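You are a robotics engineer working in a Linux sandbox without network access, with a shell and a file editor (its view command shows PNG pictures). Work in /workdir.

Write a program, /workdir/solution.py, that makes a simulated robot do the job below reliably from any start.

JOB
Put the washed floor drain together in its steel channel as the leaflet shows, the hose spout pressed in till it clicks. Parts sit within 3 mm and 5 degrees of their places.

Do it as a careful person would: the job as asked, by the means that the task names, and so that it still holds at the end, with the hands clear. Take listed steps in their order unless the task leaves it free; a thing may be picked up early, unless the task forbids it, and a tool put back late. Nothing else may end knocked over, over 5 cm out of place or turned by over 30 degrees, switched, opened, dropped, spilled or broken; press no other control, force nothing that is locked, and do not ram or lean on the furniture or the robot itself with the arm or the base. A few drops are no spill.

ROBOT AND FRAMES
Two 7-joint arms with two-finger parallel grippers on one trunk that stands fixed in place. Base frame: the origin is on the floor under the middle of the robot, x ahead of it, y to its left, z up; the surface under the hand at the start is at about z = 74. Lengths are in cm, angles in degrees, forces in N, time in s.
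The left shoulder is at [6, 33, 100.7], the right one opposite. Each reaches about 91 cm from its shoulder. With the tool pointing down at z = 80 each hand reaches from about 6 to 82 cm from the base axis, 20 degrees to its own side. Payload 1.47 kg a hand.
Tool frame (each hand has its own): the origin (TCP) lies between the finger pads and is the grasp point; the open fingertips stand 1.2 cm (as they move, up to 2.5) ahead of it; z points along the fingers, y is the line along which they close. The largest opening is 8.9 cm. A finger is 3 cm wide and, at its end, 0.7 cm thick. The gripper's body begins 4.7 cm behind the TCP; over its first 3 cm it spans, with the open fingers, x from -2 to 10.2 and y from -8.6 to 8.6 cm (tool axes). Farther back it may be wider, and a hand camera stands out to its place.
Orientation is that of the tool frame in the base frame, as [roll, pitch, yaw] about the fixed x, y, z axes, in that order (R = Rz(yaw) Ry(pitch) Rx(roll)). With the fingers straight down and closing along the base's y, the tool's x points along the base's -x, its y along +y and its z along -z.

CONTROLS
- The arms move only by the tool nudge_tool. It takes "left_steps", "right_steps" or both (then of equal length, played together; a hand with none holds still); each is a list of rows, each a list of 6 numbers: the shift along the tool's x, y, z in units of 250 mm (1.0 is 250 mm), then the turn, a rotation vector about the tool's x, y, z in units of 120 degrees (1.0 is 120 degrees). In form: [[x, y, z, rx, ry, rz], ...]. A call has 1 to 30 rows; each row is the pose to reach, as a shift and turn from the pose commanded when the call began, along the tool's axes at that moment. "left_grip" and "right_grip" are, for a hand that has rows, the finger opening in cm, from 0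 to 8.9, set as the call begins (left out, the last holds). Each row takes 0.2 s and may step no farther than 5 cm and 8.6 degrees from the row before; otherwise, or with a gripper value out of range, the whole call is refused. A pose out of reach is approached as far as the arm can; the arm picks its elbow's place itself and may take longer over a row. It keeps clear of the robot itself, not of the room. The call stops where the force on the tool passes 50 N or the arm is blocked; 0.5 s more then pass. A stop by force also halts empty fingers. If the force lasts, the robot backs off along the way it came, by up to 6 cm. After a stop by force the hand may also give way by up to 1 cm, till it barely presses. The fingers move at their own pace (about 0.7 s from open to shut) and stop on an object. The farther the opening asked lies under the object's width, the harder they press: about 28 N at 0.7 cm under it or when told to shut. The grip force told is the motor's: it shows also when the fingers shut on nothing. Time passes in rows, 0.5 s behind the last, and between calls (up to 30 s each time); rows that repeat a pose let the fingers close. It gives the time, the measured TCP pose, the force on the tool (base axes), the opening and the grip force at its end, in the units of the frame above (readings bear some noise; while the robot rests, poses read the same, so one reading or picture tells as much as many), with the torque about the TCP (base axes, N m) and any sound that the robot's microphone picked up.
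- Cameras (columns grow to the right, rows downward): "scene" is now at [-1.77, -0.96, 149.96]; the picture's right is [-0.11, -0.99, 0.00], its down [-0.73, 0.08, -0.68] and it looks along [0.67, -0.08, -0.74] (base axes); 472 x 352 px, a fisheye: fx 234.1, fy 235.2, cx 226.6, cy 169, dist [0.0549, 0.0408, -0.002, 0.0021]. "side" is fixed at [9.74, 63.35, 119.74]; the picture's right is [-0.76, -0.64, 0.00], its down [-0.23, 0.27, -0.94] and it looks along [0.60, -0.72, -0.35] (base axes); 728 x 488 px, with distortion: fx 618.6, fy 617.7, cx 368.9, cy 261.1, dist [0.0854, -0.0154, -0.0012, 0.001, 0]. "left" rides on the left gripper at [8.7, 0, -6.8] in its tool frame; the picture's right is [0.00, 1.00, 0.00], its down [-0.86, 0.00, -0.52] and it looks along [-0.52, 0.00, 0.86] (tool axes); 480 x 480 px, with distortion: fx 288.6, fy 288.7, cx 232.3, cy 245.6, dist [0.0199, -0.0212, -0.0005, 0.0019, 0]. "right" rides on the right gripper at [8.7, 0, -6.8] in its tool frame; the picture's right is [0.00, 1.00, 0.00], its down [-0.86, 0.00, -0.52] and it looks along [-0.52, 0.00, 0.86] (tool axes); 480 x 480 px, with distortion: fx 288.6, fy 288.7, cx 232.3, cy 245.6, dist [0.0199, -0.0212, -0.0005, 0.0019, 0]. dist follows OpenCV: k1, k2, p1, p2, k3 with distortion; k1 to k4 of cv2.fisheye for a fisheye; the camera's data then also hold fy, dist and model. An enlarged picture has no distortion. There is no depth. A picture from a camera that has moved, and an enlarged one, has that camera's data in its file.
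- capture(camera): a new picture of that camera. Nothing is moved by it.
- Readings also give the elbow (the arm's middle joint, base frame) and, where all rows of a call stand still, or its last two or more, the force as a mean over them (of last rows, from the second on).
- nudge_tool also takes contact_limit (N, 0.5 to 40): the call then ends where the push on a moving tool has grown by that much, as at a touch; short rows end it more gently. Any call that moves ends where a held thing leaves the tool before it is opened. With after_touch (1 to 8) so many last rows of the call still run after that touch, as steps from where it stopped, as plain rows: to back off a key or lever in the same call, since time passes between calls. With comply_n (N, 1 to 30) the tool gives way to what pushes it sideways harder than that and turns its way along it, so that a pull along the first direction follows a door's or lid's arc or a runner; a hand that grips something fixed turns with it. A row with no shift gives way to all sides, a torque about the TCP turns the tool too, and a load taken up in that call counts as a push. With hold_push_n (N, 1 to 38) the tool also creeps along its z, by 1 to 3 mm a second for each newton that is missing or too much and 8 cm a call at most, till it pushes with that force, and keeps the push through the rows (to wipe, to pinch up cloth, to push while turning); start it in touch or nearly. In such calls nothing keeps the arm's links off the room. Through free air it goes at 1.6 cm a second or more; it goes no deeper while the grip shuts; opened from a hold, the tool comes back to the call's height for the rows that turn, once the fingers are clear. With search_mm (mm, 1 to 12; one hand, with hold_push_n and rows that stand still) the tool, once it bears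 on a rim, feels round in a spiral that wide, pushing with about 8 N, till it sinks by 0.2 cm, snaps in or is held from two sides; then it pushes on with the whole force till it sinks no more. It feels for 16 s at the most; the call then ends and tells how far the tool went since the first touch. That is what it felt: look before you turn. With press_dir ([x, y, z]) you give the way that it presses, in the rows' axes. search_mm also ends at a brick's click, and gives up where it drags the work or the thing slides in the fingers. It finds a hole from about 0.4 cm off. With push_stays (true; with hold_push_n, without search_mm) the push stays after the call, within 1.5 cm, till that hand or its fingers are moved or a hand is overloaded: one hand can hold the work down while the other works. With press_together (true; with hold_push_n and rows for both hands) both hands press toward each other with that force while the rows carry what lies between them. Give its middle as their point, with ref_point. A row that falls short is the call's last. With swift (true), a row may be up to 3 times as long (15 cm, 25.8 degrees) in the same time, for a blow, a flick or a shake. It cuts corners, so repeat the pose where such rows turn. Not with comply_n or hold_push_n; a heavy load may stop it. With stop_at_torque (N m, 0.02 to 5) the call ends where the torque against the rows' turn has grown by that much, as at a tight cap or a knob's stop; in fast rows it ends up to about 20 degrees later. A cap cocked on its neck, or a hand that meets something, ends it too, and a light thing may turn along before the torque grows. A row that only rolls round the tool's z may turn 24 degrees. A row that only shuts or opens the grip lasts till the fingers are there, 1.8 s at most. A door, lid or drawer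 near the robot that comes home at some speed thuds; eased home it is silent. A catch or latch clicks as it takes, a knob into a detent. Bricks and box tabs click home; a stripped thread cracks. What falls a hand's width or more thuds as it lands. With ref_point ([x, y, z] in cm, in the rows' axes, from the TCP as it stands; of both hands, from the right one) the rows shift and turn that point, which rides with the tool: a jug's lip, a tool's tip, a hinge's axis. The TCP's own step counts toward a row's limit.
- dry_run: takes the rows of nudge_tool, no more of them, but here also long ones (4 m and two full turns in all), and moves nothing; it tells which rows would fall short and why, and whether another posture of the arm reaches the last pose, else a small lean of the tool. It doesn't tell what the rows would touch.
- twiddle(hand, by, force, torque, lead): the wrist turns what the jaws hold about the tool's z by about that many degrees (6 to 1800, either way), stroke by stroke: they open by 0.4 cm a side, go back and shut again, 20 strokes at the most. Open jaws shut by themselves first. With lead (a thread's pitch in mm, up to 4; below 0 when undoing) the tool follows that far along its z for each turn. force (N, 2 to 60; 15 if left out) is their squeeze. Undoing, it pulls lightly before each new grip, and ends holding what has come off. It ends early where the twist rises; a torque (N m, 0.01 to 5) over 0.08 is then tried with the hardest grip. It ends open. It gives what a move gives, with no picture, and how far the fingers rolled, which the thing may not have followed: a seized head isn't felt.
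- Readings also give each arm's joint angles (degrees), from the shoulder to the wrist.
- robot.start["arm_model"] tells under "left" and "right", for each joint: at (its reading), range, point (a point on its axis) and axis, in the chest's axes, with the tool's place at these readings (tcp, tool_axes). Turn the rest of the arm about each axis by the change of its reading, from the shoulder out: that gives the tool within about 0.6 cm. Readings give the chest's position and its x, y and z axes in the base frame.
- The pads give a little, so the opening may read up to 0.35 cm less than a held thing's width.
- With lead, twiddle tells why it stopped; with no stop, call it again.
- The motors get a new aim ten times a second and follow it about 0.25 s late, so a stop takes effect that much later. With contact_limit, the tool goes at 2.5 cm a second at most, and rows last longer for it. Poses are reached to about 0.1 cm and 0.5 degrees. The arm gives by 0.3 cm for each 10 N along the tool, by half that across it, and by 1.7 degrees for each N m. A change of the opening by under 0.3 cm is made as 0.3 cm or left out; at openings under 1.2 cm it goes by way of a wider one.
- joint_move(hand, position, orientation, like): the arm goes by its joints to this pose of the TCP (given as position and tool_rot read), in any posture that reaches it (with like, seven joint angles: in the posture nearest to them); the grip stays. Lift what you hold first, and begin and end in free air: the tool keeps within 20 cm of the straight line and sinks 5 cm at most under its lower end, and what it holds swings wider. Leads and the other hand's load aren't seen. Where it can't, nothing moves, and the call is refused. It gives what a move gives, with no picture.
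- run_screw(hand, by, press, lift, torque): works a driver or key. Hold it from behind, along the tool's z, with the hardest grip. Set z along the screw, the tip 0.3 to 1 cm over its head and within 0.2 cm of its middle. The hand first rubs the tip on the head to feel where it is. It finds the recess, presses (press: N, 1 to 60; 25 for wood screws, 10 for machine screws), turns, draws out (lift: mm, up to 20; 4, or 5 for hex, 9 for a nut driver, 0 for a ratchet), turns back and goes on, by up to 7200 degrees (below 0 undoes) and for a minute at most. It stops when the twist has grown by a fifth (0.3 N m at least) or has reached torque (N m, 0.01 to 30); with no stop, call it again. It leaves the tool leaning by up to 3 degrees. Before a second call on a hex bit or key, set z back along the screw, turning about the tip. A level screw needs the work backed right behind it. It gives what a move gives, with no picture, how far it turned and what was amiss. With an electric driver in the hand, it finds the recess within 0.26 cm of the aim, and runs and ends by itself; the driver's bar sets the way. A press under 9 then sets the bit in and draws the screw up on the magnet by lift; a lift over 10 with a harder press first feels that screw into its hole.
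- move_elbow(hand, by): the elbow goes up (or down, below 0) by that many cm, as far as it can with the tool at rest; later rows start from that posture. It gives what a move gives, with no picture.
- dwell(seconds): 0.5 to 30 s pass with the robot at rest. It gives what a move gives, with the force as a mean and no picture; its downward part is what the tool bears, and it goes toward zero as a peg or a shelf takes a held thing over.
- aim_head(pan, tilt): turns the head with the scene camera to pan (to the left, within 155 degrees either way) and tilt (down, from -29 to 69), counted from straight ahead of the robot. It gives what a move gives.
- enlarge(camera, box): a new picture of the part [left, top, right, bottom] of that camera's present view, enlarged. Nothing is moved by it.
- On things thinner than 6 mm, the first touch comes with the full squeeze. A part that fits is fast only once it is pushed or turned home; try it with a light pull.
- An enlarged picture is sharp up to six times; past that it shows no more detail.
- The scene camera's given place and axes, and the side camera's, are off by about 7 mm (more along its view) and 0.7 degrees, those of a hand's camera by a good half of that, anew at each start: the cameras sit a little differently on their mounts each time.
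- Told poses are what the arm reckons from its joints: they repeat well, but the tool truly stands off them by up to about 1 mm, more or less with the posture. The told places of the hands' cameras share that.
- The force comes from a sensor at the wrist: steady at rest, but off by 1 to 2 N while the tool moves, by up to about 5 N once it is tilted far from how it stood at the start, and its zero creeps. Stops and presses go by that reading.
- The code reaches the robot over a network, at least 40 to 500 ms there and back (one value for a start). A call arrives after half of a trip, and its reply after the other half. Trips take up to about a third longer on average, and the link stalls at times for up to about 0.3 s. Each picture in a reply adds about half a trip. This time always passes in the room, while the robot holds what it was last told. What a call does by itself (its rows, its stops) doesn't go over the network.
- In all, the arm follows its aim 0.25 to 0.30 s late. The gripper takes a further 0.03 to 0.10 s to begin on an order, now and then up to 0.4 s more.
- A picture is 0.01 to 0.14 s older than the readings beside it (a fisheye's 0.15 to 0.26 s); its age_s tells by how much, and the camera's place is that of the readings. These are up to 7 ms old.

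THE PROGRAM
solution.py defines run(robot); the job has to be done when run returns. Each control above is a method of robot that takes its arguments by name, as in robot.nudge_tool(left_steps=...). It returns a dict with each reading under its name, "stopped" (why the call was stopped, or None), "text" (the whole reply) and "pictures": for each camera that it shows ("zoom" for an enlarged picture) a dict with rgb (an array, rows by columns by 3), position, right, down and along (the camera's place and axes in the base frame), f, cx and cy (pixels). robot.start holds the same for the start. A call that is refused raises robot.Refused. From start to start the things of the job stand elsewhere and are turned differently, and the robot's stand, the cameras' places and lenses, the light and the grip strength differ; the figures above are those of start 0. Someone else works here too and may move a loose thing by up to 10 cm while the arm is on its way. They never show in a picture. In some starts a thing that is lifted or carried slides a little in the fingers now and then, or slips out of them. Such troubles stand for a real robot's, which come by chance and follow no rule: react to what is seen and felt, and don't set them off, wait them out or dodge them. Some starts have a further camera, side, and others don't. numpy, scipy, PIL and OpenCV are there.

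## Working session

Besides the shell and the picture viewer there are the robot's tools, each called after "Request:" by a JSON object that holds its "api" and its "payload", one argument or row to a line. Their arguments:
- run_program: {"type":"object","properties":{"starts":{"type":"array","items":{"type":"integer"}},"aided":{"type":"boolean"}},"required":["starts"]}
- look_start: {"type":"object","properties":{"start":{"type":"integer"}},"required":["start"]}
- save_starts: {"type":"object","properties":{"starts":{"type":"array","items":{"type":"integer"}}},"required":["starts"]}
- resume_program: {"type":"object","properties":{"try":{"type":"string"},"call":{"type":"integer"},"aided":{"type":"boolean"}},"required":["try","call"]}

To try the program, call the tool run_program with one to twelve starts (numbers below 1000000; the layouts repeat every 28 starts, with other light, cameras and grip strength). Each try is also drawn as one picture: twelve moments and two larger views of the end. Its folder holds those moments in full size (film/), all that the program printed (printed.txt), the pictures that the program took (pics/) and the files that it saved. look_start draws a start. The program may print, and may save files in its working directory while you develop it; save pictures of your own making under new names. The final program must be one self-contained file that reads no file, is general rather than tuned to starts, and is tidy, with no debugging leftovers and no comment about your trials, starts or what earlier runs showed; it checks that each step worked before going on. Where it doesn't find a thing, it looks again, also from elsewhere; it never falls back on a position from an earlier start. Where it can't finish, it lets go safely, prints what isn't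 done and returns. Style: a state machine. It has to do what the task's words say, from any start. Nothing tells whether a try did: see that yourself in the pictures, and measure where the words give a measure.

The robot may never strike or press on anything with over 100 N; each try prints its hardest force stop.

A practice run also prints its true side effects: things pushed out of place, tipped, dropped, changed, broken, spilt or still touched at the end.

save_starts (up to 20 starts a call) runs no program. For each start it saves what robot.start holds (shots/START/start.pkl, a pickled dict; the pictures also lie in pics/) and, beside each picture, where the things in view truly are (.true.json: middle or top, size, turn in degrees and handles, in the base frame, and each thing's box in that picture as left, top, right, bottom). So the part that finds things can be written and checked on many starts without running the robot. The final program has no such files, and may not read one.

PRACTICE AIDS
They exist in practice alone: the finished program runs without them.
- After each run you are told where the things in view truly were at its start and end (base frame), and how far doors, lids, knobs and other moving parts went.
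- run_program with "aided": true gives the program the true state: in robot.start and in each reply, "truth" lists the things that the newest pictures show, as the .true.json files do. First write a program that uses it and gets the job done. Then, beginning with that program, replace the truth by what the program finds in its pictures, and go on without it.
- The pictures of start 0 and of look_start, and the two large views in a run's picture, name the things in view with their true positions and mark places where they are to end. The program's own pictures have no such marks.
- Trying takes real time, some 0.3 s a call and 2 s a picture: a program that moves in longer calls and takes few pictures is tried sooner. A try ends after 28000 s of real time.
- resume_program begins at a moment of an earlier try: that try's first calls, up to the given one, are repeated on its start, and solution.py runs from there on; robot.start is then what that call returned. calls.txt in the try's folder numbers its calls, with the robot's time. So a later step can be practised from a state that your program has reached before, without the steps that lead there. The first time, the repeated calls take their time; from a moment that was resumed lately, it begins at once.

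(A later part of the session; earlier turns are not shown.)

```bash
cd /workdir && cat dev/src/10_geometry* dev/src/20_gripper* dev/src/25_parts*
```

```text
"""Puts the floor drain together: seal, odour trap, dip tube, hair basket, two combs, grate, spout.

Every thing is known by its shape. The hand cameras find it, a planner chooses hand and grip, and a
state machine takes each part through find, pick, (hand over,) seat, press and verify.
Lengths are in cm, angles in degrees, forces in N; a pose is a 4 x 4 matrix.
"""
import re
from dataclasses import dataclass, field, replace
from enum import Enum, auto
from functools import cached_property, lru_cache
from itertools import product

import cv2
import numpy as np
from numpy.linalg import inv, norm
from scipy.optimize import least_squares
from scipy.spatial import cKDTree
from scipy.spatial.distance import cdist
from scipy.spatial.transform import Rotation

# ---------------------------------------------------------------- geometry

UP = np.array([0.0, 0.0, 1.0])
SIDES = (-1, 1)


def pose(R=np.eye(3), p=(0, 0, 0)):
    T = np.eye(4)
    T[:3, :3], T[:3, 3] = R, p
    return T


def shift(*p):
    return pose(p=np.ravel(p))


def turn(axis, angle):
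    return pose(Rotation.from_euler(axis, angle, degrees=True).as_matrix())


def twist(v):
    """The pose that shifts by v[:3] and turns by the rotation vector v[3:] (radians)."""
    return pose(Rotation.from_rotvec(v[3:]).as_matrix(), v[:3])


def put(T, points):
    """Points in the frame that T is given in; T may be a stack of poses."""
    points = np.asarray(points, float)
    origin = T[..., :3, 3] if points.ndim == 1 else T[..., None, :3, 3]
    return points @ np.swapaxes(T[..., :3, :3], -1, -2) + origin


def unit(v):
    return v / np.maximum(norm(v, axis=-1, keepdims=True), 1e-9)


def angle_between(a, b):
    return np.degrees(np.arccos(np.clip((unit(a) * unit(b)).sum(-1), -1, 1)))


def rotation_vector(A, B):
    """The turn from pose A to pose B, in degrees about A's axes."""
    return Rotation.from_matrix(A[:3, :3].T @ B[:3, :3]).as_rotvec(degrees=True)


def apart(A, B):
    """The distance and the angle between two poses."""
    return np.array([norm(A[:3, 3] - B[:3, 3]), norm(rotation_vector(A, B))])


def flattened(T):
    """A pose with its tilt taken out."""
    return shift(T[:3, 3]) @ turn('z', np.degrees(np.arctan2(T[1, 0], T[0, 0])))


def raised(T, heights):
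    return np.array([shift(0, 0, h) @ T for h in heights])


def line(A, B, step, angle):
    """Poses on the straight way from A to B, at most step and angle apart; A is left out."""
    move, spin = B[:3, 3] - A[:3, 3], np.radians(rotation_vector(A, B))
    count = int((apart(A, B) / (step, angle)).max()) + 1
    return [shift(move * t) @ A @ twist(np.r_[0, 0, 0, spin * t]) for t in np.arange(1, count + 1) / count]


@lru_cache(None)
def aim(heading, lean=0):
    """A tool that points down with its camera toward heading, the fingers leaning that way too."""
    return turn('z', heading) @ turn('y', -lean) @ turn('x', 180)


def steps(a, b, spacing):
    return np.linspace(a, b, int(np.ceil(np.max(np.abs(np.subtract(b, a))) / spacing)) + 1)


# ---------------------------------------------------------------- shapes

def block(x, y, z0, z1, at=(0, 0), bore=0):
    return at[0] - x, at[1] - y, z0, at[0] + x, at[1] + y, z1, bore


def rectangle(x, y, z, at=(0, 0)):
    corners = [(at[0] + a * x, at[1] + b * y, z) for a, b in ((-1, -1), (1, -1), (1, 1), (-1, 1))]
    return list(zip(corners, corners[1:] + corners[:1]))


def uprights(x, y, z0, z1, at=(0, 0)):
    return [(a, (*a[:2], z1)) for a, _ in rectangle(x, y, z0, at)]


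class Shape:
    """A body made of a (radius, height) profile turned about z and of blocks; lines are its straight edges."""

    def __init__(self, profile=(), blocks=(), lines=(), spacing=0.25):
        profile = np.array(profile, float).reshape(-1, 2)
        self.segments = np.c_[profile[:-1], profile[1:]]
        self.blocks = np.array(blocks, float).reshape(-1, 7)
        self.cloud = np.vstack(list(self._surface(spacing)))
        self.tree = cKDTree(self.cloud)
        self.middle, self.half = (self.cloud.min(0) + self.cloud.max(0)) / 2, np.ptp(self.cloud, axis=0) / 2
        self.radius = norm(self.cloud - self.middle, axis=1).max()
        self.sparse = self.cloud[np.unique(np.round(self.cloud / 0.8), axis=0, return_index=True)[1]]
        a = np.radians(np.arange(0, 360, 7.5))
        edges = [(np.c_[r * np.cos(a), r * np.sin(a), z + 0 * a], np.c_[-np.sin(a), np.cos(a), 0 * a])
                 for r, z in np.unique(profile, axis=0) if r > 0]
        edges += [self._line(*ends, 1.75 * spacing) for ends in np.array(lines, float)]
        self.edges = [np.vstack(column) for column in zip(*edges)]

    def _surface(self, spacing):
        for r0, z0, r1, z1 in self.segments:
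            for r, z in steps((r0, z0), (r1, z1), spacing):
                a = np.linspace(0, 2 * np.pi, int(2 * np.pi * r / spacing) + 1, endpoint=False)
                yield np.c_[r * np.cos(a), r * np.sin(a), z + 0 * a]
        for b in self.blocks:
            grid = np.stack(np.meshgrid(*[steps(b[i], b[i + 3], spacing) for i in range(3)]), -1).reshape(-1, 3)
            yield grid[((grid == b[:3]) | (grid == b[3:6])).any(1) & (norm(grid[:, :2], axis=1) >= b[6])]

    @staticmethod
    def _line(a, b, spacing):
        n = max(2, int(norm(b - a) / spacing))
        return a + (np.arange(n)[:, None] + 0.5) / n * (b - a), np.tile(unit(b - a), (n, 1))

    def outline(self, eye):
        """The edge points that show from eye, with their tangents."""
        edges = [self.edges]
        for r0, z0, r1, z1 in self.segments:
            if z1 - z0 > 0.35:
                grazing = (r0 + (r1 - r0) / (z1 - z0) * (eye[2] - z0)) / max(norm(eye[:2]), 1e-6)
                for side in SIDES if abs(grazing) < 1 else ():
                    a = np.arctan2(eye[1], eye[0]) + side * np.arccos(grazing)
                    ends = np.array([(r * np.cos(a), r * np.sin(a), z) for r, z in ((r0, z0), (r1, z1))])
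                    edges.append(self._line(*ends, 0.25))
        points, tangents = (np.vstack(column) for column in zip(*edges))
        shown = self.cast(eye, unit(points - eye)) > norm(points - eye, axis=1) - 0.08
        return points[shown], tangents[shown]

    def room(self, centres, radii, limit):
        """How far each ball stays from the surface, told up to limit."""
        room = np.full(radii.shape, float(limit))
        near = (np.abs(centres - self.middle) - self.half).max(-1) < radii + limit
        for group in (near & (radii < 1.05), near & (radii >= 1.05)):
            if group.any():
                distance = self.tree.query(centres[group], distance_upper_bound=radii[group].max() + limit, eps=0.03)[0]
                room[group] = np.minimum(distance - radii[group], limit)
        return room

    def cast(self, eye, rays):
        """How far each ray from eye goes till it meets the body."""
        (x, y, z), (u, v, w) = eye, rays.T[..., None]
        r0, z0, r1, z1 = self.segments.T
        flat = np.abs(z1 - z0) < 1e-3
        with np.errstate(all='ignore'):
            t = (z0[flat] - z) / w
            r = np.hypot(x + t * u, y + t * v)
            hits = [np.where((r - r0[flat]) * (r - r1[flat]) <= 0, t, -1)]
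            slope = ((r1 - r0) / (z1 - z0))[~flat]
            r = r0[~flat] + slope * (z - z0[~flat])
            a, b, c = u * u + v * v - (slope * w) ** 2, x * u + y * v - r * slope * w, x * x + y * y - r * r
            for side in SIDES:
                t = (side * np.sqrt(b * b - a * c) - b) / a
                hits.append(np.where((z + t * w - z0[~flat]) * (z + t * w - z1[~flat]) <= 0, t, -1))
            near, far = -np.inf, np.inf
            for i, d in enumerate((u, v, w)):
                t0, t1 = (self.blocks[:, i] - eye[i]) / d, (self.blocks[:, i + 3] - eye[i]) / d
                near, far = np.maximum(near, np.minimum(t0, t1)), np.minimum(far, np.maximum(t0, t1))
            hits.append(np.where((near < far) & (np.hypot(x + near * u, y + near * v) >= self.blocks[:, 6]), near, -1))
        hits = np.hstack(hits)
        return np.where(hits > 0, hits, np.inf).min(1)


def channel_shape():
    lines = (rectangle(15, 6, 10.65) + rectangle(15, 6, 7.05) + uprights(15, 6, 7.05, 10.65)
             + rectangle(14.85, 5.85, 10.65) + rectangle(14.6, 5.6, 10.35) + rectangle(13.75, 5.6, 7.45))
    blocks = [block(15, 6, 7.05, 7.45, bore=4.8)]
    for s in SIDES:
        blocks += [block(15, 0.075, 7.05, 10.65, (0, s * 5.925)), block(15, 0.2, 7.05, 10.35, (0, s * 5.8)),
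                   block(0.075, 6, 7.05, 10.65, (s * 14.925, 0)), block(0.2, 6, 7.05, 10.35, (s * 14.8, 0)),
                   block(0.625, 6, 7.05, 9.95, (s * 14.375, 0))]
        lines += [((s * x, -5.6, 9.95), (s * x, 5.6, 9.95)) for x in (13.75, 14.6)]
    for s, t in product(SIDES, SIDES):
        blocks += [block(0.4, 0.4, 0, 7.05, (s * 12.5, t * 4.7)), block(1.15, 1.15, 0, 0.8, (s * 12.5, t * 4.7))]
        for side in SIDES:
            inner, outer = s * 8.8 + side * 0.745, s * 8.8 + side * 1.03
            lines += [((inner, t * 5.1, 7.45), (inner, t * 5.1, 9.35)), ((outer, t * 5.1, 7.45), (outer, t * 5.1, 9.6))]
    sump = [(2.85, 4.85), (2.85, 0.75), (2.45, 0.75), (2.45, 5.1), (2.6, 5.25), (4.8, 5.25), (4.8, 7.45)]
    return Shape([(5.2, 7.05), (5.2, 4.85)] + sump, blocks, lines)


def comb_shape():
    blocks = [block(0.7, 5.55, 0, 0.28), block(0.7, 1, 0, 2.25)]
    lines = rectangle(0.7, 5.55, 0) + uprights(0.7, 5.55, 0, 2.05) + rectangle(0.7, 1, 2.25) + uprights(0.7, 1, 0.28, 2.25)
    for s in SIDES:
        blocks.append(block(0.7, 0.175, 0, 2.05, (0, s * 5.375)))
        lines += rectangle(0.7, 0.175, 2.05, (0, s * 5.375))
        for x in (-0.7, 0.7):
            lines += [((x, s, 0.28), (x, s * 5.2, 0.28)), ((x, s * 5.2, 0.28), (x, s * 5.2, 2.05))]
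        blocks += [block(0.13, 0.13, 0, 1.95, (0, s * (1.5 + 0.64 * i))) for i in range(6)]
    return Shape((), blocks, lines)


def grate_shape():
    lines = rectangle(14.52, 5.52, 0.3) + rectangle(14.52, 5.52, 0)
    for s, t, i, edge in product(SIDES, SIDES, range(10), (-0.21, 0.21)):
        x = s * (3.2 + 1.05 * i) + edge
        lines.append(((x, t * 1.7, 0.3), (x, t * 3.2, 0.3)))
    collar = [(2, 0.3), (2, 1.9), (1.9, 2), (1.65, 2), (1.5, 1.85), (1.5, 0)]
    return Shape(collar, [block(14.52, 5.52, 0, 0.3, bore=1.5)], lines)


CHANNEL, COMB, GRATE = channel_shape(), comb_shape(), grate_shape()
SEAL = Shape([(2.1, 0), (2.3, 0), (2.4, 0.1), (2.4, 1.6), (2.9, 1.6), (2.9, 2.3), (2.8, 2.4), (2.3, 2.4), (2.1, 2.2),
              (2.1, 0)])
TRAP = Shape([(0, 0), (1.9, 0), (2.05, 0.15), (2.05, 4.4), (2.7, 4.4), (2.7, 5.16), (2.6, 5.26), (1.96, 5.26),
              (1.76, 5.06), (1.76, 0.3), (0, 0.3)])
TUBE = Shape([(0.9, 0), (1.2, 0), (1.2, 2.3), (1.7, 3.2), (1.7, 4), (2.6, 4), (2.6, 4.7), (2.5, 4.8), (1.7, 4.8),
              (1.5, 4.6), (1.5, 3.2), (0.9, 2.3), (0.9, 0)])
BASKET = Shape([(0, 0), (1.45, 0), (1.45, 0.75), (2.7, 0.75), (2.7, 1.8), (2.46, 1.8), (2.46, 0.93), (1.2, 0.93),
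                (1.2, 0.2), (0.38, 0.2), (0.38, 1.72), (0.7, 1.72), (0.7, 2.6), (0.6, 2.7), (0, 2.7)])
SPOUT = Shape([(0.9, 0), (1.3, 0), (1.45, 0.15), (1.45, 1.2), (2.1, 1.2), (2.1, 1.9), (1.9, 2.1), (1.55, 2.1),
               (1.45, 3.3), (1.3, 4.5), (1.15, 5.7), (0.9, 5.7), (0.9, 0)])
LEAFLET = Shape((), [block(14.85, 21, -0.3, 0)], rectangle(14.85, 21, 0), spacing=0.6)


# ---------------------------------------------------------------- the gripper

WIDEST = 8.9


def fingertip(width):
    """How far the fingertips stand ahead of the tool's origin at this opening."""
    return np.sqrt(30.25 - (width / 2 - 0.9) ** 2) - 3


@lru_cache(None)
def gripper(width):
    """The gripper, its camera and the wrist as balls (x, y, z, radius) in the tool's frame."""
    tip, half = fingertip(width), width / 2
    elbow = np.interp(width, (0, 5.8, 8.9), (4.2, 6.7, 7.7)), np.interp(width, (0, 5.8, 8.9), (-4, -5.4, -6.8))
    rods = [((0.5, 0, -9), (0, 0, -14), 3.4), ((0, 0, -15), (0, 0, -26), 4.1), ((3.5, 0, -13), (8, 0, -9), 1),
            ((-4.3, -1, -9.5), (-4.3, 1, -9.5), 1.7), ((-4.3, -1, -11), (-4.3, 1, -11), 1.7),
            ((8.7, 0, -7.7), (8.7, 0, -9), 2.1), ((0.5, -3.3, -8.5), (0.5, 3.3, -8.5), 2.9)]
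    rods += [((x, -4.4, -5.5), (x, 4.4, -5.5), 1) for x in (-1.3, 0.5, 2.3)]
    for s in SIDES:
        rods += [((x, s * (half + 0.33), tip - 0.34), (x, s * (half + 0.33), tip - 3.8), 0.33) for x in (-1.2, -0.6, 0, 0.6, 1.2)]
        rods += [((x, s * (half + 0.87), tip - 1), (x, s * (half + 0.87), tip - 3.8), 0.43) for x in (-0.4, 0.4)]
        for x in (-0.6, 0.6):
            rods += [((x, s * (half + 0.8), tip - 4.5), (x, s * elbow[0], elbow[1]), 0.85)]
    return np.array([(*p, r) for a, b, r in rods for p in steps(a, b, max(r, 0.5))])


def sweep(*widths):
    return np.vstack([gripper(round(width, 1)) for width in widths])


def placed(balls, T):
    """Balls carried along to pose T, or to each of a stack of poses."""
    centres = put(T, balls[:, :3])
    return np.concatenate([centres, np.broadcast_to(balls[:, 3:], centres.shape[:-1] + (1,))], -1)


def gap(a, b):
    return (cdist(a[:, :3], b[:, :3]) - a[:, 3:] - b[:, 3]).min()


# ---------------------------------------------------------------- the parts and how to hold them

@dataclass
class Hold:
    """A place to pinch a part: the pads close along frame's y onto its origin; lean 0 comes down frame's z."""
    frame: np.ndarray
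    width: float
    leans: tuple = range(-165, 181, 15)
    final: bool = False
    cost: float = 0


@dataclass
class Grip:
    """The tool's pose in a part's frame, with the part's width there; a final grip may bring it to its seat."""
    pose: np.ndarray
    width: float
    final: bool = False
    cost: float = 0

    @property
    def opening(self):
        return min(WIDEST, self.width + 1.8)


def distinct(grips, count):
    """The first few of these grips that differ from each other."""
    chosen = []
    for grip in grips:
        if all((apart(grip.pose, other.pose) > (1.2, 10)).any() for other in chosen):
            chosen.append(grip)
            if len(chosen) == count:
                break
    return chosen


@dataclass(eq=False)
class Kind:
    name: str
    shape: Shape
    colour: str
    tilts: tuple                # the tilts at which it can lie on a level surface
    spin: int = 0               # the turn about z that leaves it alike; 0 if it is round
    seats: tuple = ()           # its poses in the finished drain, in the channel's frame
    holds: tuple = ()
    mouth: float = 0            # how far above its seat it first meets its guide
    entry: float = 0            # how far above its seat the fingers may let go of it
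    pusher: tuple = None        # the opening and the height at which the fingertips can push it home
    clicks: bool = False

    @cached_property
    def spins(self):
        return np.array([turn('z', a) for a in range(0, 360, self.spin or 15)])

    def resting(self, tilt, heading):
        """Its pose when it lies at this tilt with its middle over the origin."""
        T = turn('z', heading) @ turn('y', tilt)
        return shift(*-put(T, self.shape.middle)[:2], -put(T, self.shape.cloud)[:, 2].min()) @ T

    @cached_property
    def rests(self):
        """For each tilt, its resting poses at all headings."""
        step = 20 if self.shape.radius < 5 else 7.5
        return [[self.resting(tilt, heading) for heading in np.arange(0, 360 if tilt % 180 else self.spin or 1, step)]
                for tilt in self.tilts]

    def levelled(self, T):
        """A round part's pose turned about its own axis so that its y lies level."""
        return T if self.spin else T @ turn('z', np.degrees(np.arctan2(-T[2, 1], -T[2, 0])))

    @cached_property
    def grips(self):
        """All grips that its holds allow, the firmest first."""
        grips = []
        for hold in self.holds:
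            for lean, depth, aside in product(hold.leans, (1.4, 1, 0.7, 0.45, 0.25), (0, -0.7, 0.7)):
                T = hold.frame @ aim(0, lean) @ shift(aside, 0, depth - fingertip(hold.width))
                final = hold.final and abs(lean) <= 50
                cost = hold.cost + 0.5 * (1.4 - depth) + 0.3 * abs(aside) + final * (abs(lean) / 30) ** 1.5
                balls = placed(gripper(hold.width), T)
                if self.shape.room(balls[:, :3], balls[:, 3], 0.1).min() > -0.15:
                    grips.append(Grip(T, hold.width, final, cost))
        return sorted(grips, key=lambda grip: grip.cost)


TOP = (0, -8, 8, -15, 15, -22, 22, -30, 30, 38, 45, 50)
FLANK = tuple(s * a for s in SIDES for a in range(60, 181, 15))
FOOT = tuple(180 + a for a in TOP)
ACROSS, ON_EDGE = turn('z', 90), turn('x', 90) @ turn('y', 90)

KINDS = {kind.name: kind for kind in (
    Kind('leaflet', LEAFLET, 'grey', (-63,)),
    Kind('channel', CHANNEL, 'grey', (0,), 180),
    Kind('seal', SEAL, 'black', (0, 72, 180), 0, (shift(0, 0, 3.68),), mouth=1.6, entry=1.15, pusher=(4.4, 2.4), holds=(
        *[Hold(shift(0, s * 2.18, 1.9), 1.4, TOP, final=True) for s in SIDES],
        *[Hold(shift(0, s * 1.93, 0.4), 0.9, FOOT) for s in SIDES],
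        Hold(shift(2.2, 0, 1.2) @ ON_EDGE, 2.4, range(-30, 31, 15), cost=1))),
    Kind('odour trap', TRAP, 'blue', (0, 81, 180), 0, (shift(0, 0, 1.68),), mouth=4.4, entry=0.5, pusher=(3.9, 5.26), holds=(
        Hold(shift(0, 0, 4.9), 5.4, TOP + FLANK, final=True), Hold(shift(0, 0, 2), 4.1, FLANK),
        Hold(shift(0, 0, 0.8), 4.1, FOOT))),
    Kind('dip tube', TUBE, 'grey', (0, 71, 180), 0, (shift(0, 0, 2.94),), mouth=4, entry=0.5, pusher=(3.6, 4.8), holds=(
        Hold(shift(0, 0, 4.45), 5.2, TOP + FLANK, final=True), Hold(shift(0, 0, 0.7), 2.4, FLANK))),
    Kind('hair basket', BASKET, 'green', (0, 90, 156, 180), 0, (shift(0, 0, 6.99),), mouth=0.75, holds=(
        Hold(shift(0, 0, 1.35), 5.4, TOP + FLANK, final=True), Hold(shift(0, 0, 2.25), 1.4, TOP, final=True, cost=0.8))),
    Kind('hair comb', COMB, 'yellow', (0, 90, 180), 180, (shift(-8.8, 0, 7.47), shift(8.8, 0, 7.47)), mouth=3.2, holds=(
        Hold(shift(0, 0, 1.7) @ ACROSS, 1.4, TOP + (60,), final=True),
        *[Hold(shift(0, 0, 1.5) @ turn('y', skew) @ ACROSS, 1.4, TOP, cost=2 + abs(skew) / 10) for skew in (-22, -12, 12, 22)],
        Hold(shift(0, 5.1, 0.8) @ ACROSS, 1.4, TOP + FOOT, cost=1),
        *[Hold(shift(0, s * 5.1, 1.03) @ ON_EDGE, 2.05, TOP, cost=1) for s in SIDES])),
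    Kind('grate', GRATE, 'grey', (0,), 180, (shift(0, 0, 9.97),), mouth=0.7, holds=tuple(
        Hold(shift(0, 0, 1.4) @ turn('z', a), 4, TOP, final=True) for a in range(0, 180, 15))),
    Kind('hose spout', SPOUT, 'grey', (0, 58, 104, 180), 0, (shift(0, 0, 10.8),), mouth=1.2, entry=0.4,
         pusher=(3.3, 2.1), clicks=True, holds=(
        Hold(shift(0, 0, 1.65), 4.2, (0, -8, 8), final=True), Hold(shift(0, 0, 0.2), 2.9, FLANK))),
)}
ORDER = ('seal', 'odour trap', 'dip tube', 'hair basket', 'hair comb', 'hair comb', 'grate', 'hose spout')


@dataclass(eq=False)
class Thing:
    kind: Kind
    pose: np.ndarray = None
    seat: np.ndarray = None     # its place in the channel's frame, once one is taken
    done: bool = False

    @property
    def shape(self):
        return self.kind.shape

    @property
    def middle(self):
        return put(self.pose, self.shape.middle)

    @property
    def top(self):
        """A few of its highest points."""
        points = put(self.pose, self.shape.sparse)
        points = points[points[:, 2] >= np.percentile(points[:, 2], 75) - 0.01]
        return points[::len(points) // 50 + 1]

    def overlaps(self, other):
        points = put(inv(other.pose) @ self.pose, self.shape.sparse)
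        return (other.shape.room(points, np.zeros(len(points)), 1) < 0.3).mean() > 0.1
```

```bash
cd /workdir && cat dev/src/30_vision*
```

```text
# ---------------------------------------------------------------- seeing

# Warmth and greenness of each colour, counted from the table's own.
TINTS = {'grey': (-0.24, -0.025), 'blue': (-1.2, 0.08), 'green': (-0.24, 0.56), 'yellow': (0.85, 0.34)}
COARSE, FINE = (0.3, 0.2, 0.2, 0.14, 0.1), (0.1, 0.07, 0.05, 0.035, 0.025, 0.025)
# How far a fit may stray from its guess: three shifts (cm), three turns (radians).
ON_TABLE, LEVEL = (1, 1, 0.01, 0.003, 0.003, 0.3), (1, 1, 0.1, 0.003, 0.003, 0.3)
ROUGHLY_LEVEL, LOOSE = (1, 1, 1, 0.02, 0.02, 0.3), (1, 1, 1, 0.3, 0.3, 0.3)
IN_HAND = (0.5, 0.15, 0.3, 0.05, 0.3, 0.1)


def ramp(x, low, high):
    return np.clip((x - low) / (high - low), 0, 1)


def doubled(x, y):
    """A direction as a vector of twice its angle, so that opposite directions agree."""
    return np.stack([x * x - y * y, 2 * x * y], -1)


@dataclass
class Camera:
    """What is learnt about a hand's camera: how it sits on its mount and how the table looks to it."""
    mount: np.ndarray = field(default_factory=lambda: np.eye(4))
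    table_tint: np.ndarray = None


class View:
    """A pinhole picture, with the balls of the grippers that may hide things in it."""

    def __init__(self, rgb, told, focus, centre, camera, balls):
        self.rgb, self.told, self.focus, self.centre = rgb, told, focus, np.array(centre, float)
        self.camera, self.balls = camera, balls
        self.size = np.array(rgb.shape[1::-1])
        soft = cv2.GaussianBlur(np.sqrt(rgb.astype(np.float32) + 4) * 16, (0, 0), 0.9)
        self.slopes = [cv2.Scharr(soft, cv2.CV_32F, *d) / 32 for d in ((1, 0), (0, 1))]

    @classmethod
    def of(cls, picture, camera, balls):
        axes = Rotation.from_matrix(np.array([picture[k] for k in ('right', 'down', 'along')], float).T)
        told = pose(axes.as_matrix(), picture['position'])
        return cls(picture['rgb'], told, picture['f'], (picture['cx'], picture['cy']), camera, balls)

    @property
    def T(self):
        return self.told @ self.camera.mount

    @property
    def eye(self):
        return self.T[:3, 3]

    def project(self, points):
        local = put(inv(self.T), points)
        return local[..., :2] / np.maximum(local[..., 2:], 0.1) * self.focus + self.centre

    def rays(self, pixels):
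        flat = (pixels - self.centre) / self.focus
        return unit(np.concatenate([flat, np.ones_like(flat[..., :1])], -1)) @ self.T[:3, :3].T

    def scale(self, point):
        """Pixels to the cm at this point."""
        return self.focus / max(put(inv(self.T), point)[2], 1)

    def shrunk(self, factor):
        size = np.round(self.size * min(factor, 1)).astype(int)
        k = size / self.size
        rgb = cv2.resize(self.rgb, tuple(size), interpolation=cv2.INTER_AREA)
        return View(rgb, self.told, self.focus * k.mean(), (self.centre + 0.5) * k - 0.5, self.camera, self.balls)

    def tint(self):
        """Warmth, greenness and brightness of every pixel."""
        r, g, b = np.moveaxis(np.log(cv2.GaussianBlur(self.rgb.astype(np.float32), (0, 0), 0.7) + 8), -1, 0)
        return np.stack([r - b, g - (r + b) / 2], -1), (r + g + b) / 3

    def likeness(self, colour):
        """How well each pixel matches a colour, from 0 to 1."""
        tint, light = self.tint()
        tint, light = tint - self.camera.table_tint, light - np.percentile(light, 70)
        if colour == 'black':
            return ramp(light, -0.6, -1) * ramp(norm(tint - TINTS['grey'], axis=-1), 0.4, 0.25)
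        wanted = np.array(TINTS[colour])
        along = tint @ wanted / (wanted @ wanted)
        across = norm(tint - along[..., None] * wanted, axis=-1)
        if colour == 'grey':
            return ramp(along, 0.3, 0.7) * ramp(along, 2.6, 2) * ramp(across, 0.2, 0.12)
        return ramp(along, 0.25, 0.5) * ramp(across, 0.6 * norm(wanted), 0.4 * norm(wanted))

    def depth(self, shape, T, rays):
        """The distance to a shape along each ray."""
        return shape.cast(put(inv(T), self.eye), rays.reshape(-1, 3) @ T[:3, :3]).reshape(rays.shape[:-1])

    def covered(self, things=()):
        """Which pixels show a gripper or one of these things."""
        mask = np.zeros(self.rgb.shape[:2], np.uint8)
        for ball in self.balls[put(inv(self.T), self.balls[:, :3])[:, 2] > self.balls[:, 3] + 0.5]:
            centre, radius = self.project(ball[:3]), 1.1 * ball[3] * self.scale(ball[:3])
            cv2.circle(mask, tuple(int(v) for v in centre), int(radius) + 1, 1, -1)
        rays = self.rays(np.stack(np.meshgrid(*[np.arange(1, n, 3) for n in self.size]), -1))
        for thing in things:
            hit = np.isfinite(self.depth(thing.shape, thing.pose, rays)).astype(np.uint8)
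            mask |= cv2.dilate(cv2.resize(hit, tuple(self.size), interpolation=cv2.INTER_NEAREST), np.ones((3, 3)))
        return mask > 0

    def outline(self, shape, T, others=None):
        """A shape's edge points, their pixels and the normals there; with others, only those in plain sight."""
        points, tangents = shape.outline(put(inv(T), self.eye))
        points, tangents = put(T, points), tangents @ T[:3, :3].T
        pixels = self.project(points)
        along = (self.project(points + 0.01 * tangents) - pixels) * 100
        keep = norm(along, axis=1) > 0.3 * self.scale(put(T, shape.middle))
        if others is not None:
            keep &= ((pixels > 4) & (pixels < self.size - 5)).all(1)
            keep[keep] = in_sight(self.eye, points[keep], self.balls, others)
        return points[keep], pixels[keep], unit(along[keep]) @ np.array([[0, 1], [-1, 0]])

    def nearest_edges(self, pixels, normals, blur):
        """The offset to the picture's edges along each normal, and how surely there is one within blur pixels."""
        offsets = np.arange(-int(3 * blur + 3), int(3 * blur + 3) + 1)
        at = (pixels[:, None] + offsets[:, None] * normals[:, None]).astype(np.float32)
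        gx, gy = (cv2.remap(slope, at[..., 0], at[..., 1], cv2.INTER_LINEAR) for slope in self.slopes)
        nx, ny = normals.T[..., None, None]
        across, along = norm(gx * nx + gy * ny, axis=2), norm(gy * nx - gx * ny, axis=2)
        before, here, after = across[:, :-2], across[:, 1:-1], across[:, 2:]
        peak = (here > before) & (here >= after) & (here > 2 * along[:, 1:-1])
        offset = offsets[1:-1] + peak * 0.5 * (before - after) / np.minimum(before - 2 * here + after, -1e-6)
        weight = peak * here ** 2 / (here ** 2 + 16) * np.exp(-0.5 * (offset / blur) ** 2)
        total = weight.sum(1)
        return (weight * offset).sum(1) / (total + 1e-9), total / (total + 0.3)


def in_sight(eye, points, balls, things):
    """Which points are hidden from eye by none of the balls and none of the things."""
    rays, distance = unit(points - eye), norm(points - eye, axis=1)
    away = balls[:, :3] - eye
    away, radius = away[norm(away, axis=1) > balls[:, 3]], balls[norm(away, axis=1) > balls[:, 3], 3]
    along = rays @ away.T
    shown = ~((along > 0) & (along < distance[:, None]) & ((away ** 2).sum(1) - along ** 2 < (radius + 0.08) ** 2)).any(1)
    for thing in things:
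        to = put(thing.pose, thing.shape.middle) - eye
        near = shown & (to @ to - (rays @ to) ** 2 < thing.shape.radius ** 2)
        shown[near] = thing.shape.cast(put(inv(thing.pose), eye), rays[near] @ thing.pose[:3, :3]) > distance[near] - 0.1
    return shown


def fit(shape, T, views, others=(), spread=ON_TABLE, blurs=COARSE + FINE, axes=np.eye(3), camera=None):
    """Draws a pose onto the edges in the views; returns it and how much of its outline the pictures bear out.

    spread counts along axes. If a camera is given, its mount is fitted along with the pose.
    """
    middle, frame = put(T, shape.middle), np.kron(np.eye(4), axes)
    prior = frame @ np.diag(np.r_[spread, [0.5] * 3, [0.01] * 3] ** -2.0) @ frame.T
    x, now, support = np.zeros(12), T, 0
    mount = camera.mount if camera else None
    for blur in blurs:
        H, g, found = prior.copy(), -prior @ x, []
        for view in views:
            points, pixels, normals = view.outline(shape, now, others)
            if len(points) < 12:
                continue
            sigma = max(0.7, blur * view.scale(middle))
            offset, sure = view.nearest_edges(pixels, normals, sigma)
            local = put(inv(view.T), points)
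            push = np.c_[normals, -(normals * local[:, :2]).sum(1) / local[:, 2]] * view.focus / local[:, 2:]
            world = push @ view.T[:3, :3].T
            J = np.c_[world, np.cross(points - middle - x[:3], world), -push, -np.cross(local, push)]
            J[:, 6:] *= camera is not None
            weight = sure * 20 / max(len(points), 100) / sigma ** 2
            H, g = H + J.T @ (J * weight[:, None]), g + J.T @ (weight * offset)
            found.append(sure)
        x += np.linalg.solve(H, g)
        now = shift(middle) @ twist(x[:6]) @ shift(-middle) @ T
        support = np.concatenate(found).mean() if found else 0
        if camera:
            camera.mount = mount @ twist(x[6:])
    return now, support


class Matcher:
    """Slides drawings of one kind of thing over a shrunk view, and scores colour and edges together."""

    def __init__(self, view, kind, near, masked=()):
        self.shape = kind.shape
        self.view = view = view.shrunk(np.interp(self.shape.radius, (3, 6, 17), (6, 4.5, 2)) / view.scale(near))
        gx, gy = view.slopes
        edges = doubled(gx, gy).sum(2) / ((gx ** 2 + gy ** 2).sum(2) + 25)[..., None]
        self.maps = np.dstack([view.likeness(kind.colour), cv2.GaussianBlur(edges, (0, 0), 0.6)]).astype(np.float32)
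        self.maps[view.covered(masked)] = 0.3, 0, 0

    def spots(self, area, count):
        """The points of a grid around which the colour is densest."""
        seen = cv2.remap(self.maps[..., 0], *np.moveaxis(self.view.project(area), -1, 0).astype(np.float32), cv2.INTER_LINEAR)
        sigma = 0.4 * self.shape.radius / norm(area[0, 1] - area[0, 0])
        heap = cv2.GaussianBlur(seen, (0, 0), sigma) - 0.6 * cv2.GaussianBlur(seen, (0, 0), 2 * sigma)
        peaks = (heap == cv2.dilate(heap, np.ones((2 * int(sigma) + 1,) * 2))) & (heap > 0.13)
        return area[peaks][np.argsort(-heap[peaks])[:count]]

    def match(self, T, reach, normal=UP):
        """The best score within reach of pose T in the plane with this normal, and the pose that has it."""
        view, middle = self.view, put(T, self.shape.middle)
        pixels = view.project(put(T, self.shape.sparse))
        low, high = np.floor(pixels.min(0)).astype(int) - 6, np.ceil(pixels.max(0)).astype(int) + 7
        if (high - low).max() > 250:
            return 0, T
        grid = np.stack(np.meshgrid(*map(np.arange, low, high)), -1)
        inside = np.isfinite(view.depth(self.shape, T, view.rays(grid))).astype(np.float32)
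        ring = cv2.dilate(inside, np.ones((5, 5))) - inside
        drawing = np.zeros(inside.shape + (3,), np.float32)
        drawing[..., 0] = inside / (inside.sum() + 1) - ring / (ring.sum() + 1)
        _, pixels, normals = view.outline(self.shape, T)
        column, row = np.clip(np.round(pixels).astype(int) - low, 0, high - low - 1).T
        np.add.at(drawing[..., 1:], (row, column), 1.5 * doubled(*normals.T) / max(len(row), 1))
        margin = int(reach * view.scale(middle))
        window = cv2.warpAffine(self.maps, np.c_[np.eye(2), margin - low], tuple(high - low + 2 * margin), borderValue=(0.3, 0, 0))
        _, score, _, best = cv2.minMaxLoc(cv2.matchTemplate(window, drawing, cv2.TM_CCORR))
        ray = view.rays(view.project(middle) + best - margin)
        return score, shift(view.eye + ray * ((middle - view.eye) @ normal) / (ray @ normal) - middle) @ T


def judge(kind, T, views, others=()):
    """How well the views bear out a thing at this pose, by colour and by edges."""
    middle, scores = put(T, kind.shape.middle), []
    for view in views:
        if len(view.outline(kind.shape, T, others)[0]) > 0.3 * len(view.outline(kind.shape, T)[0]):
            support = fit(kind.shape, T, [view], others, LOOSE, FINE)[1]
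            scores.append(Matcher(view, kind, middle, others).match(T, 0.5)[0] + support)
    return np.mean(scores) if scores else 0


def search(kind, view, around, reach, others=(), spread=ON_TABLE, count=4):
    """Poses in which a thing may lie within reach of a point, on the level surface through that point."""
    matcher, radius, found = Matcher(view, kind, around, others), kind.shape.radius, []
    grid = np.arange(-reach, reach, 0.5)
    area = around + np.stack(np.meshgrid(grid, grid, put(kind.rests[0][0], kind.shape.middle)[2]), -1)[:, :, 0]
    for spot in matcher.spots(area, count):
        for rests in kind.rests:
            matches = [matcher.match(shift(*spot[:2], around[2]) @ rest, 0.5 * radius) for rest in rests]
            matches = [matcher.match(T, 0.2 * radius) for _, T in sorted(matches, key=lambda match: -match[0])[:3]]
            score, T = max(matches, key=lambda match: match[0])
            if score > 0.45:
                found.append(fit(kind.shape, T, [view], others, spread)[0])
    return found


def fit_mount(camera, shape, views, poses):
    """Finds the mount that makes a thing's poses in single views agree; returns its pose."""
    corners = shape.middle + shape.half * list(product(SIDES, repeat=3))
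    seen = [put(inv(view.T) @ T, corners) for view, T in zip(views, poses)]

    def misfit(x):
        wanted = put(poses[0] @ twist(x[:6]), corners)
        errors = [put(view.told @ twist(x[6:]), points) - wanted for view, points in zip(views, seen)]
        return np.r_[np.ravel(errors), 0.2 * x[6:9], 10 * x[9:]]

    x = least_squares(misfit, np.zeros(12), loss='soft_l1', f_scale=0.1).x
    camera.mount = twist(x[6:])
    return flattened(poses[0] @ twist(x[:6]))
```

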